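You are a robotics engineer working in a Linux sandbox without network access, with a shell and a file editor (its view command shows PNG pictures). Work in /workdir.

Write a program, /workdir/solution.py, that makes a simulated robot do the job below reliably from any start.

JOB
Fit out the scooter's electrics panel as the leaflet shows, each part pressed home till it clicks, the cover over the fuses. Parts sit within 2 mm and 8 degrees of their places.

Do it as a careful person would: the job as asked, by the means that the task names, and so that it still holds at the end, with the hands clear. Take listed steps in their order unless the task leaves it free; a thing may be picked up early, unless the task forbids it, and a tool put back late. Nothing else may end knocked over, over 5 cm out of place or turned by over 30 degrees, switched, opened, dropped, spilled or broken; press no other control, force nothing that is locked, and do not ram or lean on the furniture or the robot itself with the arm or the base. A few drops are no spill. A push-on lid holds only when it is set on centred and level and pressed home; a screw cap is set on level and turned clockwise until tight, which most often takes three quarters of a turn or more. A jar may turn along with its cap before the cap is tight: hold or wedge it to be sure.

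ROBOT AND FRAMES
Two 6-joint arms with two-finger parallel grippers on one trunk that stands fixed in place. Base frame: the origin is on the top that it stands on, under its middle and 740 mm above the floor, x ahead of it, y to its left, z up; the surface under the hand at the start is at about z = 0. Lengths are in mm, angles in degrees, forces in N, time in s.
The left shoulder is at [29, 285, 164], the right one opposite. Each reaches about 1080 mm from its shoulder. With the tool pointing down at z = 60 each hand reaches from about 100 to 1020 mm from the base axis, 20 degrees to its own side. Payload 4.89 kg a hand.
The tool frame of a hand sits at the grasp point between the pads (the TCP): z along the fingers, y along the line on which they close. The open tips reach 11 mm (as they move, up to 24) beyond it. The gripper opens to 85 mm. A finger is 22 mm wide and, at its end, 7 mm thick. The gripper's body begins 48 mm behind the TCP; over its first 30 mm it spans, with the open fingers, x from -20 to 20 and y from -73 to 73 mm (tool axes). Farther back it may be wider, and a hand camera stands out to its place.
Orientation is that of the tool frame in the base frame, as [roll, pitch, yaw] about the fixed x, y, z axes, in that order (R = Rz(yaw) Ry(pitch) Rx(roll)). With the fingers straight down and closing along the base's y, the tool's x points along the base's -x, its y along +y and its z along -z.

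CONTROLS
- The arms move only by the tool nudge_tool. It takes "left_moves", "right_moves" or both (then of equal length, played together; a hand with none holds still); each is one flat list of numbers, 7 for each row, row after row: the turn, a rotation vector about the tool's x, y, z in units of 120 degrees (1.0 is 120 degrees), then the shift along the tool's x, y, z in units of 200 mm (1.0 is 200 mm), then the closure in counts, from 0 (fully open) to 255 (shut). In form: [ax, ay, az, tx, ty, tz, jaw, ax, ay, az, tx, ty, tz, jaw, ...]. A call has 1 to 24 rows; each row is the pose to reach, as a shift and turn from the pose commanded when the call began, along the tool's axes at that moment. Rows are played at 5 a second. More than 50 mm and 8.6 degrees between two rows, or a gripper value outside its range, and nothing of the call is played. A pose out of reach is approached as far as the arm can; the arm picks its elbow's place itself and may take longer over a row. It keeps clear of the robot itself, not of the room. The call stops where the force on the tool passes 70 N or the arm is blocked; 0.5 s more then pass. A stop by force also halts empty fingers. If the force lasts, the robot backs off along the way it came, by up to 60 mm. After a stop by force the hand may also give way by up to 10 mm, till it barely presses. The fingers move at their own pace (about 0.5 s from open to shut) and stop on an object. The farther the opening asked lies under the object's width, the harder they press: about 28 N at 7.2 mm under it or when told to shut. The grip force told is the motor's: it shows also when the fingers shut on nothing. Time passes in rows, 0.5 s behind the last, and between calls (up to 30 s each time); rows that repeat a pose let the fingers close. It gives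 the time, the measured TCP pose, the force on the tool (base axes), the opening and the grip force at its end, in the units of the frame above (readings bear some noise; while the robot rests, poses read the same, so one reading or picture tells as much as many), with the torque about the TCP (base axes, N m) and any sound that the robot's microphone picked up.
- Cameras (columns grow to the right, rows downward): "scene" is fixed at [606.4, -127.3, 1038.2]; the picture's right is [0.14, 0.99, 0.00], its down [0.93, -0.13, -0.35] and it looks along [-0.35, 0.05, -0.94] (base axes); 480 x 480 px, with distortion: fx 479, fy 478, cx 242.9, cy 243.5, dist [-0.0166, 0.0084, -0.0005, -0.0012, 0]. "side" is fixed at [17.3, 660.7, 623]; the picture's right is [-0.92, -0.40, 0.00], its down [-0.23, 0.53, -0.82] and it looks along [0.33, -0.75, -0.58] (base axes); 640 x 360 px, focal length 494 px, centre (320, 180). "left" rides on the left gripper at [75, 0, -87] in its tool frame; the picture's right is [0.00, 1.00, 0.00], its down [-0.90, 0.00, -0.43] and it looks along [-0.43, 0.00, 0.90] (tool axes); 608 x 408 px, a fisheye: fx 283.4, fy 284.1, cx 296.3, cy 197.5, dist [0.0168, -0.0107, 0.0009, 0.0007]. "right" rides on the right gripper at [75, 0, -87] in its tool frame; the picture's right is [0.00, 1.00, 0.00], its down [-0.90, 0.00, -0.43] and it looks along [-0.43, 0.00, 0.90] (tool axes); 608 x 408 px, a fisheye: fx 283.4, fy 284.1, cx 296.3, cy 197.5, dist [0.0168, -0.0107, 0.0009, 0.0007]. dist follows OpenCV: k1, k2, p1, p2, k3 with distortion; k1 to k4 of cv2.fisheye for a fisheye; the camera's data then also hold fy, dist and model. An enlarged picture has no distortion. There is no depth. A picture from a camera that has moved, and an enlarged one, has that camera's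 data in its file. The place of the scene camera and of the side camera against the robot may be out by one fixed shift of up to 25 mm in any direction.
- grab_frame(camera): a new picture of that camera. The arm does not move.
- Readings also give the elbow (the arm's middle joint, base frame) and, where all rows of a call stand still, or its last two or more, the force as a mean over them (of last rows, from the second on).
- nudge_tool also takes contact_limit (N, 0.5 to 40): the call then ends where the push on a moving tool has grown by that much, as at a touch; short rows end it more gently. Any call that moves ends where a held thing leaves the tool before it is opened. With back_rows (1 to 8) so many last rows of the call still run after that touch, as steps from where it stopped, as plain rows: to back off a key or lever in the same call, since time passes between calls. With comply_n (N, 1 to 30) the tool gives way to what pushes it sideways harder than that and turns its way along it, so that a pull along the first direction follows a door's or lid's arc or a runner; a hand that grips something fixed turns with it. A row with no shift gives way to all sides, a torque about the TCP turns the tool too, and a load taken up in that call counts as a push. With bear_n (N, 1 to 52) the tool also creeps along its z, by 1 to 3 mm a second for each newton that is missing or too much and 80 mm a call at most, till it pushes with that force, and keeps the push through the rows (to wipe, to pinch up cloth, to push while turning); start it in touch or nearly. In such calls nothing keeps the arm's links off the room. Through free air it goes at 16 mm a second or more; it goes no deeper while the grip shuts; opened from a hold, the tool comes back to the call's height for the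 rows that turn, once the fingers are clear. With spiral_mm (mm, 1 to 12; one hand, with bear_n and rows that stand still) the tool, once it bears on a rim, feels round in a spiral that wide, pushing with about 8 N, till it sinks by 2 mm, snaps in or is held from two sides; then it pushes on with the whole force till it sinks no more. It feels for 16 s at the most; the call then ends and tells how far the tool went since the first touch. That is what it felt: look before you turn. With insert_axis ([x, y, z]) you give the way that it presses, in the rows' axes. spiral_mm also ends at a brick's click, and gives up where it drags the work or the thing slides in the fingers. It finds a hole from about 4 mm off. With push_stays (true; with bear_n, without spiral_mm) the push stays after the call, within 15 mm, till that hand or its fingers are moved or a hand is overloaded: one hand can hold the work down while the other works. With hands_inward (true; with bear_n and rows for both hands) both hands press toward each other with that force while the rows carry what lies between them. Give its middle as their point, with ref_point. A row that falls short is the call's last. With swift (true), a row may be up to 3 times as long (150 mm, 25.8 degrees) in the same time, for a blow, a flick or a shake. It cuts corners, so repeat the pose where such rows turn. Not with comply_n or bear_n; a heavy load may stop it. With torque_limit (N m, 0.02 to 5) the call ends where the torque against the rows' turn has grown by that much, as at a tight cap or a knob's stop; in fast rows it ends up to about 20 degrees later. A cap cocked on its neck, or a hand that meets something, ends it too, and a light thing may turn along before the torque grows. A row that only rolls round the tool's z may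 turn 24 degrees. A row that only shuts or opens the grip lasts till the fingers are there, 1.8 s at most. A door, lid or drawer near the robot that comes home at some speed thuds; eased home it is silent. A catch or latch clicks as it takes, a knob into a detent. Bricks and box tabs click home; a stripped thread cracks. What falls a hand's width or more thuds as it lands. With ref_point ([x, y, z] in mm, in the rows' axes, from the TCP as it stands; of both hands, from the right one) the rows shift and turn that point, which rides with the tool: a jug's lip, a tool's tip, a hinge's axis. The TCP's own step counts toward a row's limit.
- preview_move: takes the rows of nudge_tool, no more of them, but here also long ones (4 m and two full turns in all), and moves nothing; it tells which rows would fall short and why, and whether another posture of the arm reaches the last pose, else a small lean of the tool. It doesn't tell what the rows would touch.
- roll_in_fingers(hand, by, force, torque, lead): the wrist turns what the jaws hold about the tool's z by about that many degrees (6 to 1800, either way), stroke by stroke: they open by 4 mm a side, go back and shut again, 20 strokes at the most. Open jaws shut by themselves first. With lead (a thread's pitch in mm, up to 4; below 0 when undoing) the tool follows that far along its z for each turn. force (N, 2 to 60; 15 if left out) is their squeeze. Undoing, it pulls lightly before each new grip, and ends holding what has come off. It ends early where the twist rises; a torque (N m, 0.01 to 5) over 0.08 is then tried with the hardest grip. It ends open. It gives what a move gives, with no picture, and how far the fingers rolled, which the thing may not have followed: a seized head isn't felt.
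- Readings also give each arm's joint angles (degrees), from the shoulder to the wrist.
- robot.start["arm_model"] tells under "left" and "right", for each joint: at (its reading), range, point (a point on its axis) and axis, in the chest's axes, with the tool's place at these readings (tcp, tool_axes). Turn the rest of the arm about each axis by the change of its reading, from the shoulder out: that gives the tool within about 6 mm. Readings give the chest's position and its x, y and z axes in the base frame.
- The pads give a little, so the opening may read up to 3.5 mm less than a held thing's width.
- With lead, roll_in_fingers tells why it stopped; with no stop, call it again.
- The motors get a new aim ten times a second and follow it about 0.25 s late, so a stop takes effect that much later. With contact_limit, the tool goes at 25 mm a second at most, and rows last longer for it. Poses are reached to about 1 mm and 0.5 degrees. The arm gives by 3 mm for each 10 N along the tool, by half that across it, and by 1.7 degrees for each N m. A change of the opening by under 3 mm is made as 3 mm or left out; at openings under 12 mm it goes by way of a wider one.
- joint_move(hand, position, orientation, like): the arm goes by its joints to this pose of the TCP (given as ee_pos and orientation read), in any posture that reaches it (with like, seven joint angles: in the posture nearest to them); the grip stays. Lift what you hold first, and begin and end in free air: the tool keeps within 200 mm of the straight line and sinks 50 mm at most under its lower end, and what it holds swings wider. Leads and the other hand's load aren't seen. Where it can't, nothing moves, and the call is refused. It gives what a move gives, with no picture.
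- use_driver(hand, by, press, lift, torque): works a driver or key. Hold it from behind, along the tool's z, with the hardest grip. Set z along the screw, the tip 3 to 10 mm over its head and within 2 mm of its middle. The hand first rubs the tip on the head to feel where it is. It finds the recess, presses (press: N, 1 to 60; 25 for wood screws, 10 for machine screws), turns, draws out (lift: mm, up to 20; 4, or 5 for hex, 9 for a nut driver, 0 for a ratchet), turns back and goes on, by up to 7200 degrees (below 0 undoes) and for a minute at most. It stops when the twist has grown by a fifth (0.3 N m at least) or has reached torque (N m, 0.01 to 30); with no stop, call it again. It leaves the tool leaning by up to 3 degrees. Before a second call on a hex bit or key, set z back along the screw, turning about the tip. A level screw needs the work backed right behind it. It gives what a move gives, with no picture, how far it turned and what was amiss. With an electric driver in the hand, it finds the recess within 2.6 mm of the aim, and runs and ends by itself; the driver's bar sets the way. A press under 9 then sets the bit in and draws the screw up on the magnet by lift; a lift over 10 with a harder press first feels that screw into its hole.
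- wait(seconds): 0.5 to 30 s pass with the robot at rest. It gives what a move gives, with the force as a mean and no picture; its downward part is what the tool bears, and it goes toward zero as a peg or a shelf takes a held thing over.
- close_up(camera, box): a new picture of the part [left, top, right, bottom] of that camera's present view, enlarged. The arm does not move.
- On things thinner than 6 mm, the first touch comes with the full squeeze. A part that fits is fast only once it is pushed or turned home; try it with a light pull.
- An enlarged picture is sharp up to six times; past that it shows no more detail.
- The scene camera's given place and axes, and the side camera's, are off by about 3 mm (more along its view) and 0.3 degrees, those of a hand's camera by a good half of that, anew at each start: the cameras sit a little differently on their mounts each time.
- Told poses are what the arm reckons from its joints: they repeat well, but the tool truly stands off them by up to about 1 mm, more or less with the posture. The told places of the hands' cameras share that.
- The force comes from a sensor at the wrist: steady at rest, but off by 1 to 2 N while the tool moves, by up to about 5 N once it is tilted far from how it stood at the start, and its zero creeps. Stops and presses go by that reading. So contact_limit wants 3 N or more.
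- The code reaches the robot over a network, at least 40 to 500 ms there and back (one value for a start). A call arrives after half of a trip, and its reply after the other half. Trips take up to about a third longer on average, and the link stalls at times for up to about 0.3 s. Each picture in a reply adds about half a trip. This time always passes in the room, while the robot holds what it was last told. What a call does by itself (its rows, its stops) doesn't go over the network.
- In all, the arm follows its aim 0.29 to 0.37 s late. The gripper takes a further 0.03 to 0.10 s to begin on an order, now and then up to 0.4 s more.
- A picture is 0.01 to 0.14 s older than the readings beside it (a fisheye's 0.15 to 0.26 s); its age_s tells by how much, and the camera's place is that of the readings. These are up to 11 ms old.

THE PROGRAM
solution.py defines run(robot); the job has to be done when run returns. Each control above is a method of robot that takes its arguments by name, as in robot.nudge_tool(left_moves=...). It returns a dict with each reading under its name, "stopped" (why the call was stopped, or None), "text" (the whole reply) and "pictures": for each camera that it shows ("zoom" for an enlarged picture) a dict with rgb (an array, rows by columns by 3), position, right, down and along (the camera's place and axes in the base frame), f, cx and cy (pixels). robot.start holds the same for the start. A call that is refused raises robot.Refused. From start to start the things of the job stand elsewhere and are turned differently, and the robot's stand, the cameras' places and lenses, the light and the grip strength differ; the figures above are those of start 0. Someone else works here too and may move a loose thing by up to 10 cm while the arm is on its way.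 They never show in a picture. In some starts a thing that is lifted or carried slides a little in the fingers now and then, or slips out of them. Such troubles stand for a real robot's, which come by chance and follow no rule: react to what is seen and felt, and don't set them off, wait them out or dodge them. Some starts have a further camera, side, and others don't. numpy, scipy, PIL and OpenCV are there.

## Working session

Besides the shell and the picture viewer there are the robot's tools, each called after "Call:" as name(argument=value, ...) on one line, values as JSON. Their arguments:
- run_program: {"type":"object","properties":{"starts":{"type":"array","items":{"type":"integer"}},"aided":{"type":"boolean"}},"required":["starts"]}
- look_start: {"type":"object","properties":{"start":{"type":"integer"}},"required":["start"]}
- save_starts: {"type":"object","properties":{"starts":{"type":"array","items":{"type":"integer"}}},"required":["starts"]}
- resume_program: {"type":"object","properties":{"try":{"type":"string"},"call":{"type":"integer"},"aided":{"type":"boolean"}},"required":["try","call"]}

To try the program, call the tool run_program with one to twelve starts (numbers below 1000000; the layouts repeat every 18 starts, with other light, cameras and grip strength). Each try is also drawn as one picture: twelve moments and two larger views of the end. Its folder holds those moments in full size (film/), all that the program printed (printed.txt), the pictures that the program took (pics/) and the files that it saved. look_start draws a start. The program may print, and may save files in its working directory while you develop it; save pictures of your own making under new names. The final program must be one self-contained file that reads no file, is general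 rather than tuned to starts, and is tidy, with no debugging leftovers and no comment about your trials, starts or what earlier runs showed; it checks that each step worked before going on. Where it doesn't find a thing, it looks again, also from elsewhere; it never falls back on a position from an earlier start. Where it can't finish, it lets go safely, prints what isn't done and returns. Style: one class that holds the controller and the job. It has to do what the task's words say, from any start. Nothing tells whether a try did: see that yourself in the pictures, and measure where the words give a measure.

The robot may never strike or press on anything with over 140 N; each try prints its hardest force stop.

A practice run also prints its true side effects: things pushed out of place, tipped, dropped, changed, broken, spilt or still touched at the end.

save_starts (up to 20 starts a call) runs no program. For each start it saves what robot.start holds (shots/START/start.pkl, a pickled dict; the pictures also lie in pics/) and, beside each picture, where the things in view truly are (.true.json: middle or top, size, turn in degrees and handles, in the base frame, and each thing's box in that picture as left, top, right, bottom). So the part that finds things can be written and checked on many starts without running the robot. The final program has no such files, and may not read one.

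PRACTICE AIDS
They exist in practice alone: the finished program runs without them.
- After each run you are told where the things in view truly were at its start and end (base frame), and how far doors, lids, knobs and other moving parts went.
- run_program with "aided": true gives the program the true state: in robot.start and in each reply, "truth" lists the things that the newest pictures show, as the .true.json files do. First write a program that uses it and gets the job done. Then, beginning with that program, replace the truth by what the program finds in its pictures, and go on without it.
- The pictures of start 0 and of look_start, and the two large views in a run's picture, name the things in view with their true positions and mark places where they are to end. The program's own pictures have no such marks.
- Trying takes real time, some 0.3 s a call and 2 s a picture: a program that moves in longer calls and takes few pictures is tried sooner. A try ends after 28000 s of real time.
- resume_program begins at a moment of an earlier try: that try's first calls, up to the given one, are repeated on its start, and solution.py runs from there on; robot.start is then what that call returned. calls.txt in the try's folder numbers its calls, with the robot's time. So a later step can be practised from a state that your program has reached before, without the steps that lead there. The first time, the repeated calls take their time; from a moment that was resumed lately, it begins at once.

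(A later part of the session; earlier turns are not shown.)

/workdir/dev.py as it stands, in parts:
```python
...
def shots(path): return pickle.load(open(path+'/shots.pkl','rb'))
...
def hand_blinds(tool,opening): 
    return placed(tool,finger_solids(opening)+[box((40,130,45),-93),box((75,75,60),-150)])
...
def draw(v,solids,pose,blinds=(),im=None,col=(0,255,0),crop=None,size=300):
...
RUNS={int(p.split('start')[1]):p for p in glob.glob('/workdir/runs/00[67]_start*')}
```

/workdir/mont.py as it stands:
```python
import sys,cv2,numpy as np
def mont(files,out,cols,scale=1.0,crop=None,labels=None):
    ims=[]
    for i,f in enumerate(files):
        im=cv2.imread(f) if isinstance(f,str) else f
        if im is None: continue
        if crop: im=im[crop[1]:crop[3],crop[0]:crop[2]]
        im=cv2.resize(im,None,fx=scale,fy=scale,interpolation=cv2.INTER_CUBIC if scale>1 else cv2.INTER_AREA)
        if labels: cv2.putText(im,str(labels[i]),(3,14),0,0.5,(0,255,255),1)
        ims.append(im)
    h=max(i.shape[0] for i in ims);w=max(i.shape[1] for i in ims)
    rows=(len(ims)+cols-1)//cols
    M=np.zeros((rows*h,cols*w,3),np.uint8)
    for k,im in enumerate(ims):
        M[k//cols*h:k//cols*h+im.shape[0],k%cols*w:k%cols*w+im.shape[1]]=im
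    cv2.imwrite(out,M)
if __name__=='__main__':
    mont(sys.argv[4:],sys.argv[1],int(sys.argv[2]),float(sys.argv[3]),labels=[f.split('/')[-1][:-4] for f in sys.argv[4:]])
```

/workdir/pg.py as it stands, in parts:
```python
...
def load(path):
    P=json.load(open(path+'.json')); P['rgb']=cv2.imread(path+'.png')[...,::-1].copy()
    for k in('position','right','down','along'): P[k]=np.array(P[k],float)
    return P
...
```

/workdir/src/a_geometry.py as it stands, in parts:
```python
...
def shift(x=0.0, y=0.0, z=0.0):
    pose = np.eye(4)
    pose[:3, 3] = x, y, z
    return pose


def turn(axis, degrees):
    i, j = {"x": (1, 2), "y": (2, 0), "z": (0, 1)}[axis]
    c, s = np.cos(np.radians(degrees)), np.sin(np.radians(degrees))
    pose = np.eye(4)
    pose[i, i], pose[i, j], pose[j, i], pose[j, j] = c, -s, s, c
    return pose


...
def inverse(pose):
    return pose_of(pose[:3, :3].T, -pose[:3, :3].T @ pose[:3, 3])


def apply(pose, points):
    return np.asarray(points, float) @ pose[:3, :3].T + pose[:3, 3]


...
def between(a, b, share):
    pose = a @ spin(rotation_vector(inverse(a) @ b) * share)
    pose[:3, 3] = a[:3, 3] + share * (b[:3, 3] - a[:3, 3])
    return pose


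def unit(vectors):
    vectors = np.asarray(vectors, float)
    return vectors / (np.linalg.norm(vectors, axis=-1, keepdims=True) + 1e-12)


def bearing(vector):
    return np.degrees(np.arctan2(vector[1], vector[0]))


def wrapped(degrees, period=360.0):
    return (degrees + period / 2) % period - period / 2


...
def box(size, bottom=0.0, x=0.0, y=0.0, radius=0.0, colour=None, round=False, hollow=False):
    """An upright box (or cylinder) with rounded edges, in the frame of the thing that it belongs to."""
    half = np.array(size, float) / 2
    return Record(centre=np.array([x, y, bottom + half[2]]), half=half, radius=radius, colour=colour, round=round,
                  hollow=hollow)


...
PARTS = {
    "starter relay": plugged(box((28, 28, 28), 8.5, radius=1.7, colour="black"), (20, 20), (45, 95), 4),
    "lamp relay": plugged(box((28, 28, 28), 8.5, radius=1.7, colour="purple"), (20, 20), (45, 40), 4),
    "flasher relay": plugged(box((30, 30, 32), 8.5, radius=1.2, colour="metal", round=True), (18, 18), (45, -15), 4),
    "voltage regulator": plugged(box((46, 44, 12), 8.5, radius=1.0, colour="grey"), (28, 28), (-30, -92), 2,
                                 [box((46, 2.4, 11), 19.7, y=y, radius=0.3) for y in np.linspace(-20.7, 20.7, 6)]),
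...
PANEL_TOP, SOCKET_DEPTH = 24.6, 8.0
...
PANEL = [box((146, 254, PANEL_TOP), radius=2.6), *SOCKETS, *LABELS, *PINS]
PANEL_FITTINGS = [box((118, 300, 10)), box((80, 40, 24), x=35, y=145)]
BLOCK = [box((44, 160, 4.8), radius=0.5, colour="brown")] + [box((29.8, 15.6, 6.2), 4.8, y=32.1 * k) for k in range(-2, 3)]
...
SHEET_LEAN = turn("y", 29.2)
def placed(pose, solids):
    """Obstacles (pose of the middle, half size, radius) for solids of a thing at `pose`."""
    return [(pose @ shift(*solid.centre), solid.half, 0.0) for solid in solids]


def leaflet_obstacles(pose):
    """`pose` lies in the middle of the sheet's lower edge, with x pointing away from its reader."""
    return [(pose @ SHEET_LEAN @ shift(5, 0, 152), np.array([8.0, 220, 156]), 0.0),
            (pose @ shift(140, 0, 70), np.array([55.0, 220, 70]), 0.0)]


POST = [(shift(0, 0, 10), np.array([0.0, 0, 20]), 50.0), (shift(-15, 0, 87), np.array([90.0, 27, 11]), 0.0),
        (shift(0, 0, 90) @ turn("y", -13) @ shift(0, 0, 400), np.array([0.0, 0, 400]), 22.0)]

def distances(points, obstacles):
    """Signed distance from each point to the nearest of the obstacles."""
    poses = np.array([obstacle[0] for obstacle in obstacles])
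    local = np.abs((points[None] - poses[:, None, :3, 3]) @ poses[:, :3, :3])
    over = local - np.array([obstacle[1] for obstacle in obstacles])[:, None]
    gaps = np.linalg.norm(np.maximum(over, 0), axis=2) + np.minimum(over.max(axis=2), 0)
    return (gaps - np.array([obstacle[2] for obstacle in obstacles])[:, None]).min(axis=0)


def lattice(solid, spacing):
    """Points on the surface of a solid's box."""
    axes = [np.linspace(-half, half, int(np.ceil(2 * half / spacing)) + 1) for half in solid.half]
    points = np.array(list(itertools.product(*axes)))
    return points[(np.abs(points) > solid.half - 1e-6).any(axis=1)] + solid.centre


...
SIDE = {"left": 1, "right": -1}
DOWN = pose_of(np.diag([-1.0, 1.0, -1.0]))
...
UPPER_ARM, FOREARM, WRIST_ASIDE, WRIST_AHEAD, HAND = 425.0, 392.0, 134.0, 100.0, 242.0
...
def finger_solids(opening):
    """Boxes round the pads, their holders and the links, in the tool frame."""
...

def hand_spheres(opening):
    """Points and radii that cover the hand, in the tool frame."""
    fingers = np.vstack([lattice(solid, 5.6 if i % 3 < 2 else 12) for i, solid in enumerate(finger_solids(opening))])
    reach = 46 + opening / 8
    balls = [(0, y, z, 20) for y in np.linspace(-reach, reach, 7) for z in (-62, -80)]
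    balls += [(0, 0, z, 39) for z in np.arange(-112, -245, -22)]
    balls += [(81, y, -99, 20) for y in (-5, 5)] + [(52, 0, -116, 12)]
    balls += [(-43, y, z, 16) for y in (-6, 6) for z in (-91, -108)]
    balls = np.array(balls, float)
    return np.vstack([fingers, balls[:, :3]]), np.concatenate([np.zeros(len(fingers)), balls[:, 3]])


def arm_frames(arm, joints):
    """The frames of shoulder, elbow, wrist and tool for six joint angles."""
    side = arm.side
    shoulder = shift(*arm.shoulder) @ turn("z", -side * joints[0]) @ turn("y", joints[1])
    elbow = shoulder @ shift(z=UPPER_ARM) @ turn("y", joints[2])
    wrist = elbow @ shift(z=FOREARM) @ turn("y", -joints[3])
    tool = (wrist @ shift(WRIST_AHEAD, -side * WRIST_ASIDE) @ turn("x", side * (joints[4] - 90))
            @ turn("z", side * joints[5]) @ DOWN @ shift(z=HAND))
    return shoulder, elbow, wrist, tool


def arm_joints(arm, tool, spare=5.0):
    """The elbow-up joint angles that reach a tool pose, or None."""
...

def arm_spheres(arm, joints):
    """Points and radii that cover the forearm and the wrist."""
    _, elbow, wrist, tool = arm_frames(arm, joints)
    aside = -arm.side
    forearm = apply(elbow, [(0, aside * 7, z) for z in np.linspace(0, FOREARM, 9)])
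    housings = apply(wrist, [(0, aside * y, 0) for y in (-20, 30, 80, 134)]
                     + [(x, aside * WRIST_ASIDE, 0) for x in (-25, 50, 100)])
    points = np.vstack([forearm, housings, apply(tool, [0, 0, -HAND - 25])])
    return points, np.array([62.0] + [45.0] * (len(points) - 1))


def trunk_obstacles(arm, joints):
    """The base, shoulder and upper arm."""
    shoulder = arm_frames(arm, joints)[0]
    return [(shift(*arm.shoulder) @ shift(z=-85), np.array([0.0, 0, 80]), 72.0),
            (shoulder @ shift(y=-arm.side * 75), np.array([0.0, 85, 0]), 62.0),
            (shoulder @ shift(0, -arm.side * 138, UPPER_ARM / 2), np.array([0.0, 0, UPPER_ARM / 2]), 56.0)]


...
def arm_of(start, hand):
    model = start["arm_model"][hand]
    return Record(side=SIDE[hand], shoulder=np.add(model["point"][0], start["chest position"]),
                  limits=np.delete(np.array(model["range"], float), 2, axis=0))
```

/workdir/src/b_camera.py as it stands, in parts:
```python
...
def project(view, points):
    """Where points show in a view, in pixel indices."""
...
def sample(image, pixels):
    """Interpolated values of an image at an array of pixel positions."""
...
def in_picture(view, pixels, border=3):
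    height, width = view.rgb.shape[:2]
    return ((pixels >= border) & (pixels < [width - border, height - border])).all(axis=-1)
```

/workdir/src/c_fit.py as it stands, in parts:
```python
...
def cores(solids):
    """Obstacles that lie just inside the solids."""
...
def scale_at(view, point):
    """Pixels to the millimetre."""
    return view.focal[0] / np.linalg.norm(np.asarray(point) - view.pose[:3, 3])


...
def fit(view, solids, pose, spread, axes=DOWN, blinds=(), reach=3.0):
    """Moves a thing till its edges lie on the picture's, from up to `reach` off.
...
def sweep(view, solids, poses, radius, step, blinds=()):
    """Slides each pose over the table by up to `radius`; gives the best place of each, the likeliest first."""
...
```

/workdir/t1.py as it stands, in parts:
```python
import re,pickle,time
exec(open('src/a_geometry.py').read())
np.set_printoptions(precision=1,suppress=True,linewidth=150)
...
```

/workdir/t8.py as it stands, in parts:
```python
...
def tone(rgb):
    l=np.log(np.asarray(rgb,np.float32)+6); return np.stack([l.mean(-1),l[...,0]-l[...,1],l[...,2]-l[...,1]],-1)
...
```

View /workdir/v/a.png

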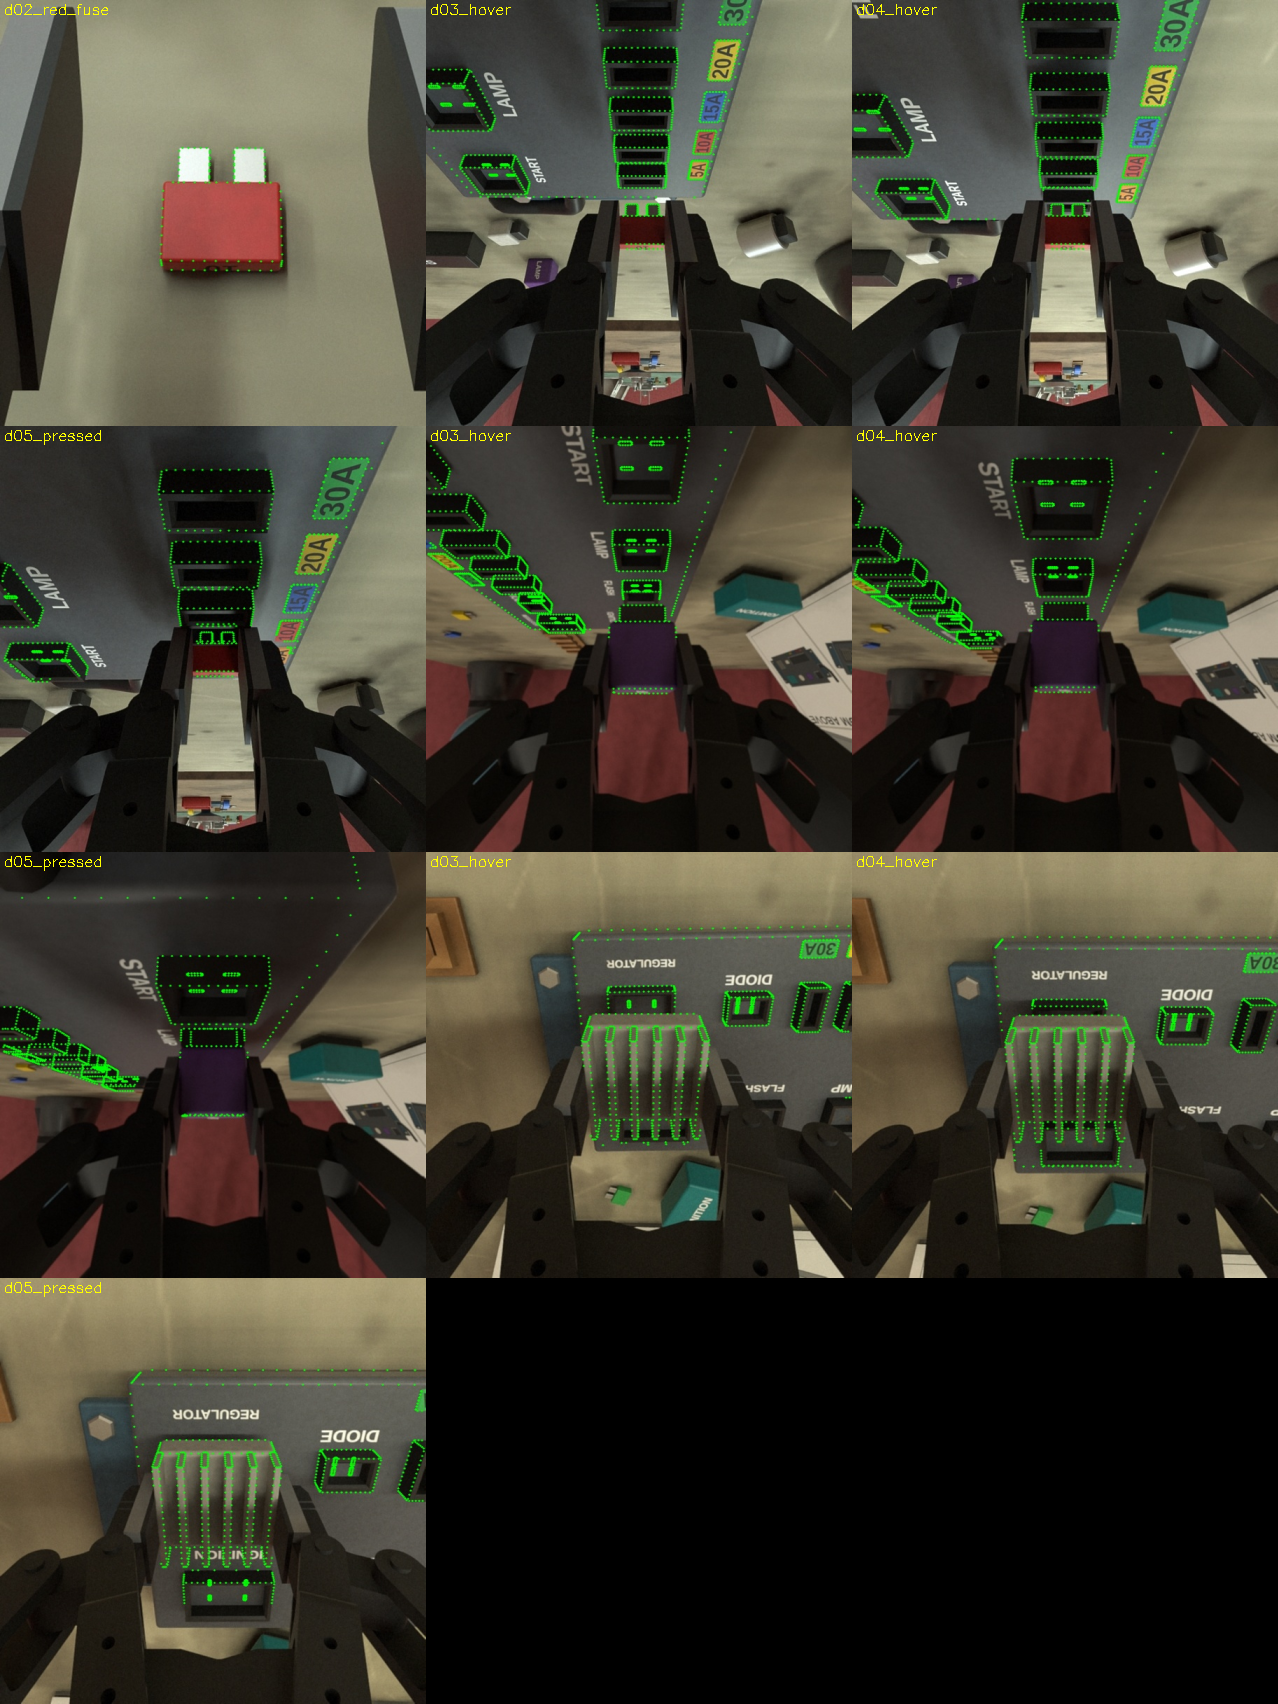

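```bash
cd /workdir; cp -r src src_old1; python - <<'E'
import re
p='src/a_geometry.py'; s=open(p).read()
old=s[s.index('def distances(points, obstacles):'):s.index('def lattice(')]
new='''def grown(obstacles, margin):
    return [(pose, half, radius + margin) for pose, half, radius in obstacles]


def stacked(obstacles):
    poses, half, radius = (np.array(column) for column in zip(*obstacles))
    return Record(poses=poses, half=half, radius=radius)


def ball_gaps(balls, stack):
    """For each of the stacked obstacles, its distance from the nearest of the balls (rows of x, y, z, radius)."""
    over = np.abs((balls[:, :3] - stack.poses[:, None, :3, 3]) @ stack.poses[:, :3, :3]) - stack.half[:, None]
    gaps = np.linalg.norm(np.maximum(over, 0), axis=2) + np.minimum(over.max(axis=2), 0)
    return (gaps - balls[:, 3]).min(axis=1) - stack.radius


def box_gaps(pose, solids, stack):
    """For each of the stacked obstacles, its gap to the nearest solid of a thing, along their best separating axis."""
    local = inverse(pose) @ stack.poses
    theirs = local[:, :3, :3].transpose(0, 2, 1)
    ours = np.broadcast_to(np.eye(3), theirs.shape)
    axes = unit(np.hstack([ours, theirs, np.cross(ours[:, :, None], theirs[:, None]).reshape(-1, 9, 3) + 1e-6]))
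    centres, half = np.array([solid.centre for solid in solids]), np.array([solid.half for solid in solids])
    gaps = (np.abs(axes @ (local[:, :3, 3:] - centres.T)) - np.abs(axes) @ half.T
            - np.abs(axes @ local[:, :3, :3]) @ stack.half[:, :, None])
    return gaps.max(axis=1).min(axis=1) - stack.radius


'''
s=s.replace(old,new)
old=s[s.index('def hand_spheres('):s.index('def arm_frames(')]
new='''def hand_blinds(tool, opening):
    """What a hand hides from its own camera."""
    return placed(tool, finger_solids(opening) + [box((40, 146, 45), -93)])


def hand_balls(tool, opening):
    """Balls that cover the hand behind its fingers, with its camera."""
    reach = 46 + opening / 8
    balls = [(0, y, z, 20) for y in np.linspace(-reach, reach, 7) for z in (-62, -80)]
    balls += [(0, 0, z, 39) for z in np.arange(-112, -245, -22)] + [(0, 0, -HAND - 25, 45)]
    balls += [(81, y, -99, 20) for y in (-5, 5)] + [(52, 0, -116, 12)]
    balls = np.array(balls + [(-43, y, z, 16) for y in (-6, 6) for z in (-91, -108)], float)
    return np.column_stack([apply(tool, balls[:, :3]), balls[:, 3]])


'''
s=s.replace(old,new)
old=s[s.index('def arm_spheres('):s.index('def trunk_obstacles(')]
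new='''def arm_balls(arm, joints):
    """Balls that cover the forearm and the wrist."""
    _, elbow, wrist, _ = arm_frames(arm, joints)
    aside = -arm.side
    forearm = apply(elbow, [(0, aside * 7, z) for z in np.linspace(0, FOREARM, 9)])
    housings = apply(wrist, [(0, aside * y, 0) for y in (-20, 30, 80, 134)]
                     + [(x, aside * WRIST_ASIDE, 0) for x in (-25, 50, 100)])
    return np.column_stack([np.vstack([forearm, housings]), [62] + [45] * 15])


'''
s=s.replace(old,new)
open(p,'w').write(s)

p='src/c_fit.py'; s=open(p).read()
s=s.replace('''    poses = np.array([obstacle[0] for obstacle in obstacles])
    half = np.maximum(np.array([obstacle[1] + obstacle[2] for obstacle in obstacles]) + margin, 0)[:, None]
    start = (points[None] - poses[:, None, :3, 3]) @ poses[:, :3, :3]
    way = (eye - points) @ poses[:, :3, :3] + 1e-9
''','''    stack = stacked(obstacles)
    half = (stack.half + stack.radius[:, None] + margin)[:, None]
    start = (points[None] - stack.poses[:, None, :3, 3]) @ stack.poses[:, :3, :3]
    way = (eye - points) @ stack.poses[:, :3, :3] + 1e-9
''')
open(p,'w').write(s)
E
cat > src/d_plan.py <<'E'


# ---------------------------------------------------------------- charts: pictures laid onto the table's plane

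# Per colour: the direction in which it lies from the table's in the plane of redness and blueness, the tolerance of
# that direction, and the least distance.
HUES = {"red": (6, 28, 0.42), "orange": (-50, 22, 0.42), "yellow": (-92, 19, 0.4), "green": (-150, 22, 0.3),
        "teal": (168, 18, 0.3), "blue": (122, 24, 0.42), "purple": (68, 24, 0.36), "brown": (-28, 42, 0.1)}
# The range of each neutral colour's brightness against the table's.
SHADES = {"black": (-9, -0.75), "grey": (-1.3, 0.25), "white": (-0.35, 9), "metal": (-9, 9), "neutral": (-9, 9)}
AROUND = unit(list(itertools.product((-1, 0, 1), repeat=3)))


def footprint(eye, points, height=0.0):
    """Where the rays from the eye through points reach a height."""
    points = np.asarray(points, float)
    return eye + (points - eye) * (eye[2] - height) / np.maximum(eye[2] - points[..., 2:], 10)


def cells_of(chart, points):
    """The (column, row) of the cells that points hide from the chart's camera."""
    return (footprint(chart.eye, points) - chart.points[0, 0])[..., 1::-1] / chart.cell


def shadow(chart, obstacles, margin=0.0):
    """The cells that obstacles, grown by `margin`, hide from the chart's camera."""
    mask = np.zeros(chart.points.shape[:2], np.uint8)
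    for pose, half, radius in obstacles:
        core = apply(pose, lattice(Record(half=half, centre=0), 60))
        points = (core[:, None] + AROUND * (radius + margin)).reshape(-1, 3)
        points = points[points[:, 2] < chart.eye[2] - 12]
        points[:, 2] = np.maximum(points[:, 2], 0)
        if len(points):
            cv2.fillConvexPoly(mask, cv2.convexHull(cells_of(chart, points).round().astype(np.int32)), 1)
    return mask > 0


def chart_of(view, obstacles, middle=(420, 0), half=(420, 800), cell=2.0):
    """Lays a view onto a piece of the table's plane: which cells it shows past the obstacles, and their tones."""
    spans = [np.arange(middle[k] - half[k], middle[k] + half[k], cell) for k in range(2)]
    chart = Record(eye=view.pose[:3, 3], cell=cell, points=np.stack(np.meshgrid(*spans, [0], indexing="ij"), -1)[:, :, 0])
    pixels, rays = project(view, chart.points), unit(chart.points - chart.eye)
    chart.seen = in_picture(view, pixels) & (rays @ view.pose[:3, 2] > 0.5) & ~shadow(chart, [*view.blinds, *obstacles], 3)
    chart.steep = rays[..., 2] < -0.45
    blurred = cv2.GaussianBlur(view.rgb.astype(np.float32), (0, 0), max(0.8, 0.4 * cell * scale_at(view, [*middle, 0])))
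    red, green, blue = np.log(sample(blurred, pixels) + 4).transpose(2, 0, 1)
    chart.tones = np.dstack([(red + green + blue) / 3, red - green, blue - green])
    return chart


def table_tone(chart):
    """The tone of the bare table, which is the yellowest of the large surfaces."""
    tones = chart.tones[chart.seen & chart.steep]
    low, high = np.percentile(tones[:, 2], (5, 40))
    return np.median(tones[(tones[:, 2] >= low) & (tones[:, 2] <= high)], axis=0)


def colour_mask(chart, colour):
    """The cells of a colour. "table" is the bare table; "neutral" is black, white and all between."""
    light, red, blue = (chart.tones - chart.table).transpose(2, 0, 1)
    if colour == "table":
        return chart.seen & (np.abs(red - 0.04) < 0.16) & (np.abs(blue) < 0.11)
    if colour in HUES:
        hue, width, least = HUES[colour]
        return chart.seen & (np.abs(wrapped(bearing([red, blue]) - hue)) < width) & (np.hypot(red, blue) > least)
    darkest, lightest = SHADES[colour]
    neutral = (np.abs(red) < 0.2) & (blue < 0.36) & (blue - 0.4 * np.maximum(red, 0) > 0.085)
    return chart.seen & neutral & (light > darkest) & (light < lightest)


def disc(chart, diameter):
    return cv2.getStructuringElement(cv2.MORPH_ELLIPSE, (int(diameter / chart.cell) | 1,) * 2)


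def blobs(chart, mask, thinnest, least):
    """(middle, radius) of each patch that is `thinnest` across and `least` square millimetres large, largest first."""
    patches = cv2.morphologyEx(mask.astype(np.uint8), cv2.MORPH_CLOSE, np.ones((3, 3)))
    patches = cv2.morphologyEx(patches, cv2.MORPH_OPEN, disc(chart, thinnest))
    contours = cv2.findContours(patches, cv2.RETR_EXTERNAL, cv2.CHAIN_APPROX_NONE)[0]
    circles = [cv2.minEnclosingCircle(contour) for contour in sorted(contours, key=cv2.contourArea, reverse=True)
               if (cv2.contourArea(contour) + len(contour) / 2) * chart.cell ** 2 >= least]
    return [(chart.points[0, 0] + chart.cell * np.array([row, column, 0]), chart.cell * radius)
            for (column, row), radius in circles]


def best_cover(charts, colour, inside, outside, poses):
    """The pose at which the points `inside` have a colour in the charts and those `outside` have not, and its score."""
    points = np.vstack([inside, outside])
    signs = np.concatenate([np.full(len(inside), 1 / len(inside)), np.full(len(outside), -1 / len(outside))])
    moved = (points @ poses[:, :3, :3].transpose(0, 2, 1) + poses[:, None, :3, 3]).astype(np.float32)
    scores = np.zeros(len(poses))
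    for chart in charts:
        votes = cv2.GaussianBlur(np.float32(2 * colour_mask(chart, colour) - 1.0) * chart.seen, (0, 0), 2.5)
        scores += sample(np.pad(votes[1:-1, 1:-1], 1), cells_of(chart, moved)) @ signs
    return poses[scores.argmax()], scores.max()


def pose_grid(xs, ys, yaws):
    return np.array([shift(x, y) @ heading for heading in [turn("z", yaw) for yaw in yaws] for x in xs for y in ys])


def find_face(charts, colour, frame, size, poses):
    """Finds the pose of a thing by a face of one colour, which has `size` and lies in the x-y plane of `frame`."""
    corners = np.array([(x, y, 0) for x in np.linspace(-1, 1, 5) for y in np.linspace(-1, 1, 7)
                        if max(abs(x), abs(y)) == 1])
    half = np.array([*size, 0]) / 2
    inside, outside = apply(frame, corners * (half - 8)), apply(frame, corners * (half + 14))
    pose, _ = best_cover(charts, colour, inside, outside, poses)
    fine = np.arange(-12, 13, 3.0)
    return best_cover(charts, colour, inside, outside, pose @ pose_grid(fine, fine, np.arange(-8, 9, 1.0)))


def table_edges(charts):
    """How far the bare table reaches ahead, to the left and to the right."""
    bare = sum(colour_mask(chart, "table").astype(float) for chart in charts)
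    seen = sum(chart.seen.astype(float) for chart in charts)
    x, y = charts[0].points[..., 0], charts[0].points[..., 1]
    edges = []
    for along, band in ((x, np.abs(y) < 480), (y, np.abs(x - 370) < 180), (-y, np.abs(x - 370) < 180)):
        steps = np.maximum(along[band] // 6, 0).astype(int)
        shown, plain = np.bincount(steps, seen[band]), np.bincount(steps, bare[band])
        good = (shown > 40) & (plain > 0.55 * shown)
        edges.append(6.0 * np.flatnonzero(good[2:] & good[1:-1] & good[:-2]).max(initial=0) + 15)
    return edges


# ---------------------------------------------------------------- recognising the parts


def bounds(solids, pose=np.eye(4)):
    """The least and the greatest coordinates of a thing."""
    centres = apply(pose, [solid.centre for solid in solids])
    half = np.array([solid.half for solid in solids]) @ np.abs(pose[:3, :3].T)
    return (centres - half).min(axis=0), (centres + half).max(axis=0)


def middle_of(part, pose):
    return apply(pose, part.solids[0].centre)


def stances(part):
    """The ways in which a part can rest over the origin, with the period of each in yaw and how tall it stands."""
    ways = [(np.eye(4), 360 / part.ways), (turn("x", 180), 360 / part.ways), (turn("x", 90), 360)]
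    found = []
    for tipped, period in ways + [(turn("y", 90), 360)] * (part.ways == 2):
        low, high = bounds(part.solids, tipped)
        x, y, _ = middle_of(part, tipped)
        tallness = (high - low)[2] / (high - low)[:2].min()
        found.append(Record(pose=shift(-x, -y, -low[2]) @ tipped, period=period, tallness=tallness))
    return found


def agreement(chart, part, pose):
    """From -1 to 1: how well the part's colour fills its outline and the bare table surrounds it."""
    body, whole = (np.uint8(shadow(chart, [(pose @ place, half, 0) for place, half, _ in cores(solids)]))
                   for solids in (part.solids[:1], part.solids))
    inside = (cv2.erode(body, disc(chart, 2.5)) > 0) & chart.seen
    ring = (cv2.dilate(whole, disc(chart, 9)) > cv2.dilate(whole, disc(chart, 3))) & chart.seen & ~chart.known
    return ((inside & colour_mask(chart, part.solids[0].colour)).sum() / (inside.sum() + 5)
            - (ring & ~colour_mask(chart, "table")).sum() / (ring.sum() + 30))


def rested(view, chart, part, pose, blinds=()):
    """Fits a resting part; the score also counts the colours."""
    roll = 30 if part.solids[0].round and abs(pose[2, 2]) < 0.5 else 0
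    found = fit(view, part.solids, pose, [5, 5, 0, roll, 0, 10], turn("z", bearing(pose[:3, 2])), blinds, reach=2)
    found.edges = found.score
    found.score = (found.score + agreement(chart, part, found.pose)) / 2
    return found


def recognise(view, chart, part, point, radius, blinds=(), floor=0.0):
    """The likeliest pose of a part that rests at the height `floor` within `radius` of the ray through `point`."""
    found = []
    for stance in stances(part):
        x, y, _ = footprint(chart.eye, point, floor + middle_of(part, stance.pose)[2])
        rolls = (0, 30, 60) if part.solids[0].round and stance.period == 360 else (0,)
        poses = [shift(x, y, floor) @ turn("z", yaw) @ stance.pose @ turn("z", roll) for roll in rolls
                 for yaw in np.arange(0, stance.period, min(9, 200 / part.solids[0].half.max()))]
        for pose in sweep(view, part.solids, poses, radius, 1.3, blinds)[:2 + len(rolls)]:
            found.append(rested(view, chart, part, pose, blinds))
            found[-1].score -= 0.03 * max(0, stance.tallness - 1.5)
    return max(found, key=lambda result: result.score, default=Record(pose=None, score=0.0))
E
sed -i 's/^def hand_blinds.*$/def old_blinds(tool,opening):/' dev.py
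cat > t12.py <<'E'
from dev import *
# identification on the offline zooms: all candidates of the colour family, shade statistics
import pickle
POSES={}
for k in map(int,sys.argv[1:]):
    A=shots(RUNS[k]); T=A[-1].truth; tone={}; out=[]; POSES[k]={}
    for v in A:
        v.blinds=hand_blinds(v.tool,v.opening)
        if v.tag=='survey': tone[v.hand]=table_tone(chart_of(v,[]))
        if v.tag=='panel':
            pass
    st=pickle.load(open('shots/%d/start.pkl'%k,'rb')); arms={h:arm_of(st,h) for h in SIDE}
    C=[]
    for v in A:
        if v.tag!='survey': continue
        ob=list(POST)
        for h in SIDE: ob+=trunk_obstacles(arms[h],arm_joints(arms[h],v.tool if h==v.hand else shift(400,SIDE[h]*430,345)@DOWN))
        c=chart_of(v,ob); c.seen&=c.steep; c.table=table_tone(c); C.append(c)
    P,s=find_face(C,'neutral',shift(z=PANEL_TOP),(146,254),pose_grid(np.arange(200,560,15),np.arange(-300,301,15),range(-90,90,12)))
    v=[v for v in A if v.tag=='panel'][0]
    P=max((fit(v,PANEL,p,[5,5,0,0,0,3],reach=3) for p in sweep(v,PANEL,[P@turn('z',a+f) for a in range(-6,7,2) for f in (0,180)],16,2)[:3]),key=lambda r:r.score).pose
    for c in C: c.seen&=~shadow(c,placed(P,PANEL[:1]+PANEL_FITTINGS),4)
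    L,sl=find_face(C,'neutral',SHEET_LEAN@shift(z=100)@turn('y',90),(200,420),pose_grid(np.arange(380,760,12),np.arange(-360,361,15),range(-30,31,10)))
    b=T['fuse block']; B=shift(*b['centre'][:2])@turn('z',b['yaw']+90)
    POSES[k].update(panel=P,leaflet=L,block=B,edges=table_edges(C))
    known=placed(P,PANEL[:1]+PANEL_FITTINGS)+placed(B,BLOCK)+leaflet_obstacles(L)+POST
    t0=time.time()
    for v in A:
        if v.tag not in PARTS: continue
        c0=np.array(T[v.tag]['centre'])+[3,-2,0]
        c=chart_of(v,[],footprint(v.pose[:3,3],c0),(90,90),1.0); c.table=tone[v.hand]; c.known=shadow(c,known,2)
        col=PARTS[v.tag].solids[0].colour
        fam=[n for n,p in PARTS.items() if n==v.tag or (col not in HUES and p.solids[0].colour not in HUES)]
        R={n:recognise(v,c,PARTS[n],c0,10) for n in fam}; r=R[v.tag]; POSES[k][v.tag]=r.pose
        lo,hi=bounds(PARTS[v.tag].solids,r.pose); other=max([x.score for n,x in R.items() if n!=v.tag],default=0)
        body=shadow(c,[(r.pose@a,h,0) for a,h,_ in cores(PARTS[v.tag].solids[:1])])&c.seen
        sh=np.percentile((c.tones-c.table)[body][:,0],(15,50,85))
        bad=abs(hi[2]-T[v.tag]['foot_top_z'][1])>1.6 and v.tag!='flasher relay' or abs(abs(r.pose[2,2])-(T[v.tag]['tilt']<45))>.1 or r.pose[2,2]<-.5
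        out.append('%s %.2f/%.2f'%(v.tag[:4] if v.tag!='fuse cover' else 'cov',r.edges,r.score*2-r.edges)+(' o%.2f[%.1f %.1f %.1f]'%(other-r.score,*sh) if len(fam)>1 else '')+(' BAD' if bad else ''))
    print(k,'%.0fs'%(time.time()-t0),' | '.join(sorted(out)),flush=True)
pickle.dump(POSES,open('poses_%s.pkl'%sys.argv[1],'wb'))
E
export OMP_NUM_THREADS=1; (python t12.py 0 1 2 3 4 5 6 7 8 > o1.txt 2>&1 &  python t12.py 9 10 11 12 13 14 15 16 17 > o2.txt 2>&1; wait); cat o1.txt o2.txt
```

```text
Traceback (most recent call last):
  File "/workdir/t12.py", line 31, in <module>
    c=chart_of(v,[],footprint(v.pose[:3,3],c0),(90,90),1.0); c.table=tone[v.hand]; c.known=shadow(c,known,2)
  File "/workdir/src/d_plan.py", line 45, in chart_of
    blurred = cv2.GaussianBlur(view.rgb.astype(np.float32), (0, 0), max(0.8, 0.4 * cell * scale_at(view, [*middle, 0])))
                                                                                          ~~~~~~~~^^^^^^^^^^^^^^^^^^^^
  File "/workdir/src/c_fit.py", line 108, in scale_at
    return view.focal[0] / np.linalg.norm(np.asarray(point) - view.pose[:3, 3])
                                          ~~~~~~~~~~~~~~~~~~^~~~~~~~~~~~~~~~~~
ValueError: operands could not be broadcast together with shapes (4,) (3,) 
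Traceback (most recent call last):
  File "/workdir/t12.py", line 31, in <module>
    c=chart_of(v,[],footprint(v.pose[:3,3],c0),(90,90),1.0); c.table=tone[v.hand]; c.known=shadow(c,known,2)
  File "/workdir/src/d_plan.py", line 45, in chart_of
    blurred = cv2.GaussianBlur(view.rgb.astype(np.float32), (0, 0), max(0.8, 0.4 * cell * scale_at(view, [*middle, 0])))
                                                                                          ~~~~~~~~^^^^^^^^^^^^^^^^^^^^
  File "/workdir/src/c_fit.py", line 108, in scale_at
    return view.focal[0] / np.linalg.norm(np.asarray(point) - view.pose[:3, 3])
                                          ~~~~~~~~~~~~~~~~~~^~~~~~~~~~~~~~~~~~
ValueError: operands could not be broadcast together with shapes (4,) (3,) 
```

```bash
cd /workdir; sed -i 's/scale_at(view, \[\*middle, 0\])/scale_at(view, [*middle[:2], 0])/' src/d_plan.py
export OMP_NUM_THREADS=1; (python t12.py 0 1 2 3 4 5 6 7 8 > o1.txt 2>&1 &  python t12.py 9 10 11 12 13 14 15 16 17 > o2.txt 2>&1; wait); cat o1.txt o2.txt | sed 's/0\././g'
```

```text
0 12s blue .82/.98 | cov .70/.42 o-.19[-.9 -.8 -.6] | diod .88/.97 o-.47[.2 .4 .4] | flas .54/.65 o-.12[-.4 .0 .5] | gree .88/.98 | igni .72/.77 | lamp .77/.93 | oran .77/.98 | red  .87/.98 | star .59/.69 o-.09[-1.1 -1.0 -.8] | volt .68/.33 o-.05[-.9 -.5 -.1] | yell .85/.97
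1 12s blue .90/.95 | cov .72/.79 o-.34[-1.1 -1.0 -.7] | diod .82/.99 o-.40[.4 .5 .6] | flas .63/.60 o-.07[-.3 -.1 .6] | gree .85/.98 | igni .76/.93 | lamp .76/1.00 | oran .86/.98 | red  .91/.98 | star .62/.85 o-.09[-.9 -.8 -.8] | volt .70/.71 o-.27[-.7 -.5 -.2] | yell .76/.98
2 12s blue .78/.98 | cov .89/.58 o-.21[-.8 -.8 -.6] | diod .74/.98 o-.37[.3 .5 .6] | flas .60/.55 o-.07[-.2 -.1 .5] | gree .87/.98 | igni .62/.93 | lamp .75/.97 | oran .88/.98 | red  .84/.98 | star .64/.60 o-.07[-1.0 -.8 -.8] | volt .56/.69 o-.19[-.6 -.3 .1] | yell .82/.95
3 12s blue .87/.97 | cov .46/.75 o-.25[-.9 -.8 -.5] BAD | diod .73/.60 o-.31[-.1 .1 .2] | flas .51/.72 o-.23[-.3 .0 .6] | gree .83/.98 | igni .47/.92 | lamp .68/.80 | oran .85/.98 | red  .86/.98 | star .60/-.00 o.28[-.6 -.3 -.3] | volt .77/.90 o-.32[-.5 -.3 .0] | yell .86/.98
4 12s blue .91/.98 | cov .53/.81 o-.23[-.9 -.9 -.6] BAD | diod .56/.74 o-.26[-.2 .5 .5] | flas .54/.64 o-.05[-.4 -.1 .4] | gree .87/.97 | igni .50/.75 | lamp .64/.96 | oran .81/.94 | red  .83/.98 | star .59/.73 o-.04[-1.0 -.9 -.8] | volt .60/.42 o-.10[-.4 -.2 .3] | yell .84/.98
5 14s blue .80/.98 | cov .75/.81 o-.36[-1.0 -.9 -.7] BAD | diod .80/.91 o-.39[.3 .5 .5] | flas .76/.46 o-.09[-.1 -.0 .2] | gree .81/.98 | igni .86/.90 | lamp .77/.97 | oran .76/.97 | red  .87/.98 | star .60/-.01 o.22[-1.0 -.4 -.3] | star .68/.08 o.13[-.9 -.7 -.6] | volt .56/.78 o-.24[-.2 -.0 .1] | yell .78/.97
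6 12s blue .84/.98 | cov .77/.80 o-.42[-1.0 -1.0 -.7] | diod .78/.91 o-.45[.1 .3 .4] | flas .56/.65 o-.02[-.2 .1 .6] | gree .85/.97 | igni .71/.63 | lamp .78/.94 | oran .91/.97 | red  .88/.98 | red  .94/.98 | star .65/.07 o.23[-.9 -.5 -.5] | volt .62/.73 o-.26[-.7 -.2 -.0] | yell .88/.98
7 11s blue .74/.98 BAD | cov .79/.02 o-.01[-.8 -.4 -.4] BAD | diod .60/.84 o-.32[-.3 .5 .5] | flas .49/.54 o-.30[-.5 -.1 .3] | gree .97/.98 | igni .91/.91 | lamp .45/.97 | oran .89/.98 | red  .83/.98 | star .65/.66 o-.13[-1.1 -.9 -.8] | volt .71/.87 o-.23[-.5 -.2 -.0] | yell .83/.98
8 13s blue .93/.98 | cov .79/.01 o.01[-1.0 -.5 -.4] | diod .82/.85 o-.41[-.0 .4 .4] | flas .82/.52 o-.25[-.3 -.0 .6] | gree .89/.93 | igni .74/.71 | lamp .77/.96 | oran .86/.98 | red  .92/.98 | star .59/.04 o.16[-1.1 -.5 -.5] | star .69/.46 o-.13[-1.4 -.8 -.7] | volt .66/.91 o-.23[-.4 -.3 -.0] | yell .82/.98
9 12s blue .86/.98 | cov .73/.01 o.14[-.7 -.6 -.4] BAD | diod .77/.70 o-.39[-.2 .6 .7] | flas .81/.32 o-.13[-.1 .0 .6] | gree .78/.98 | igni .70/.86 | lamp .60/.88 | oran .83/.98 | red  .86/.98 | star .71/-.00 o.21[-1.1 -.3 -.3] | volt .65/.59 o-.10[-.1 .2 .4] | yell .87/.98
10 12s blue .92/.98 | cov .81/.01 o.10[-.6 -.6 -.5] | diod .88/.73 o-.34[-.1 .5 .5] | flas .68/.54 o-.27[-.1 .2 .8] | gree .93/.98 | igni .68/.90 | lamp .91/.97 | oran .84/.95 | red  .93/.98 | star .67/.69 o-.10[-1.1 -1.0 -.9] | volt .81/.77 o-.25[-.6 -.3 -.1] | yell .91/.98
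11 12s blue .85/.97 | cov .65/.76 o-.34[-.8 -.8 -.6] BAD | diod .75/.92 o-.37[.3 .4 .4] | flas .63/.45 o-.05[-.1 .2 .7] | gree .86/.97 | igni .78/.87 | lamp .62/.93 | oran .87/.66 | red  .88/.98 | star .54/.04 o.32[-.6 -.4 -.3] | volt .50/.78 o-.11[-.5 .0 .2] BAD | yell .87/.98
12 12s blue .80/.98 | cov .96/.65 o-.42[-1.1 -1.0 -.9] | diod .72/.92 o-.36[.1 .5 .5] | flas .55/.69 o-.06[-.1 .2 .7] | gree .88/.98 | igni .89/.81 | lamp .74/.93 | oran .92/.98 | red  .87/.97 | star .58/.04 o.26[-1.1 -.5 -.5] | volt .70/.55 o-.18[-.7 -.3 .0] | yell .82/.96
13 12s blue .93/.98 | cov .84/.01 o-.01[-.7 -.6 -.5] BAD | diod .78/.85 o-.39[.2 .6 .6] | flas .50/.82 o-.27[-.3 .0 .2] | gree .83/.98 | igni .63/.92 | lamp .63/.88 | oran .85/.94 | red  .80/.98 | star .63/.27 o.09[-.9 -.7 -.7] | volt .57/.99 o-.28[-.1 .0 .2] BAD | yell .90/.97
14 11s blue .80/.97 | cov .78/.00 o.10[-.6 -.5 -.4] BAD | diod .87/.76 o-.42[.0 .5 .6] | flas .58/.65 o-.19[-.3 .1 .6] | gree .89/.98 | igni .73/.78 | lamp .62/.78 | oran .80/.98 | red  .84/.98 | star .69/.04 o.25[-1.0 -.5 -.4] | volt .79/.40 o-.32[-.8 -.4 .1] | yell .78/.97
15 11s blue .84/.98 | cov .44/.01 o.26[-.7 -.4 -.3] | diod .70/.98 o-.38[.1 .3 .3] | flas .48/.66 o-.13[-.1 .1 .6] | gree .83/.98 | igni .48/.82 | lamp .65/.96 | oran .77/.94 | red  .82/.98 | star .55/.70 o-.13[-1.4 -1.1 -1.1] | volt .50/.87 o-.14[-.3 -.2 -.0] | yell .56/.79
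16 11s blue .90/.98 | cov .64/.69 o-.15[-.8 -.8 -.5] BAD | diod .72/.84 o-.38[-.1 .5 .6] | flas .48/.55 o-.03[-.2 .1 .5] | gree .93/.98 | igni .51/.92 | lamp .57/.96 | oran .90/.98 | red  .91/.97 | star .50/.03 o.25[-1.0 -.4 -.3] | volt .38/.88 o-.09[-.7 -.3 .0] | yell .86/.97
17 12s blue .88/.97 | cov .74/.15 o-.08[-1.4 -.7 -.6] | diod .88/.78 o-.37[-.1 .3 .4] | flas .70/.73 o-.20[-.1 .1 .6] | gree .80/.98 | igni .70/.71 | lamp .76/.94 | oran .84/.97 | red  .80/.98 | star .59/-.01 o.26[-.8 -.2 -.1] | volt .75/.06 o-.07[-1.1 -.8 -.4] | yell .83/.98
```

```bash
cd /workdir; cat > t13.py <<'E'
from dev import *
PO={**pickle.load(open('poses_0.pkl','rb')),**pickle.load(open('poses_9.pkl','rb'))}
ims=[]
for a in sys.argv[1:]:
    k,n=a.split(':'); k=int(k); n=[x for x in PARTS if n in x][0]; A=shots(RUNS[k]); tone={}
    for v in A:
        v.blinds=hand_blinds(v.tool,v.opening)
        if v.tag=='survey': tone[v.hand]=table_tone(chart_of(v,[]))
        if v.tag==n: break
    P=PO[k][n]; im=draw(v,PARTS[n].solids,P,crop=45 if 'cover' not in n else 75,size=240); cv2.putText(im,a,(3,14),0,.5,(0,255,255))
    c=chart_of(v,[],footprint(v.pose[:3,3],P[:3,3]),(60,60),.5); c.table=tone[v.hand]
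    m=np.dstack([colour_mask(c,'neutral'),colour_mask(c,'table'),c.seen*0]).astype(np.uint8)*200
    ims+=[im,m]
mont(ims,'v/a.png',6,1)
E
python t13.py 11:volt 13:volt 0:volt 9:flas 5:flas 16:flas 9:star 16:star 7:blue 3:cover 15:cover 17:volt
```

```text
(no output)
```

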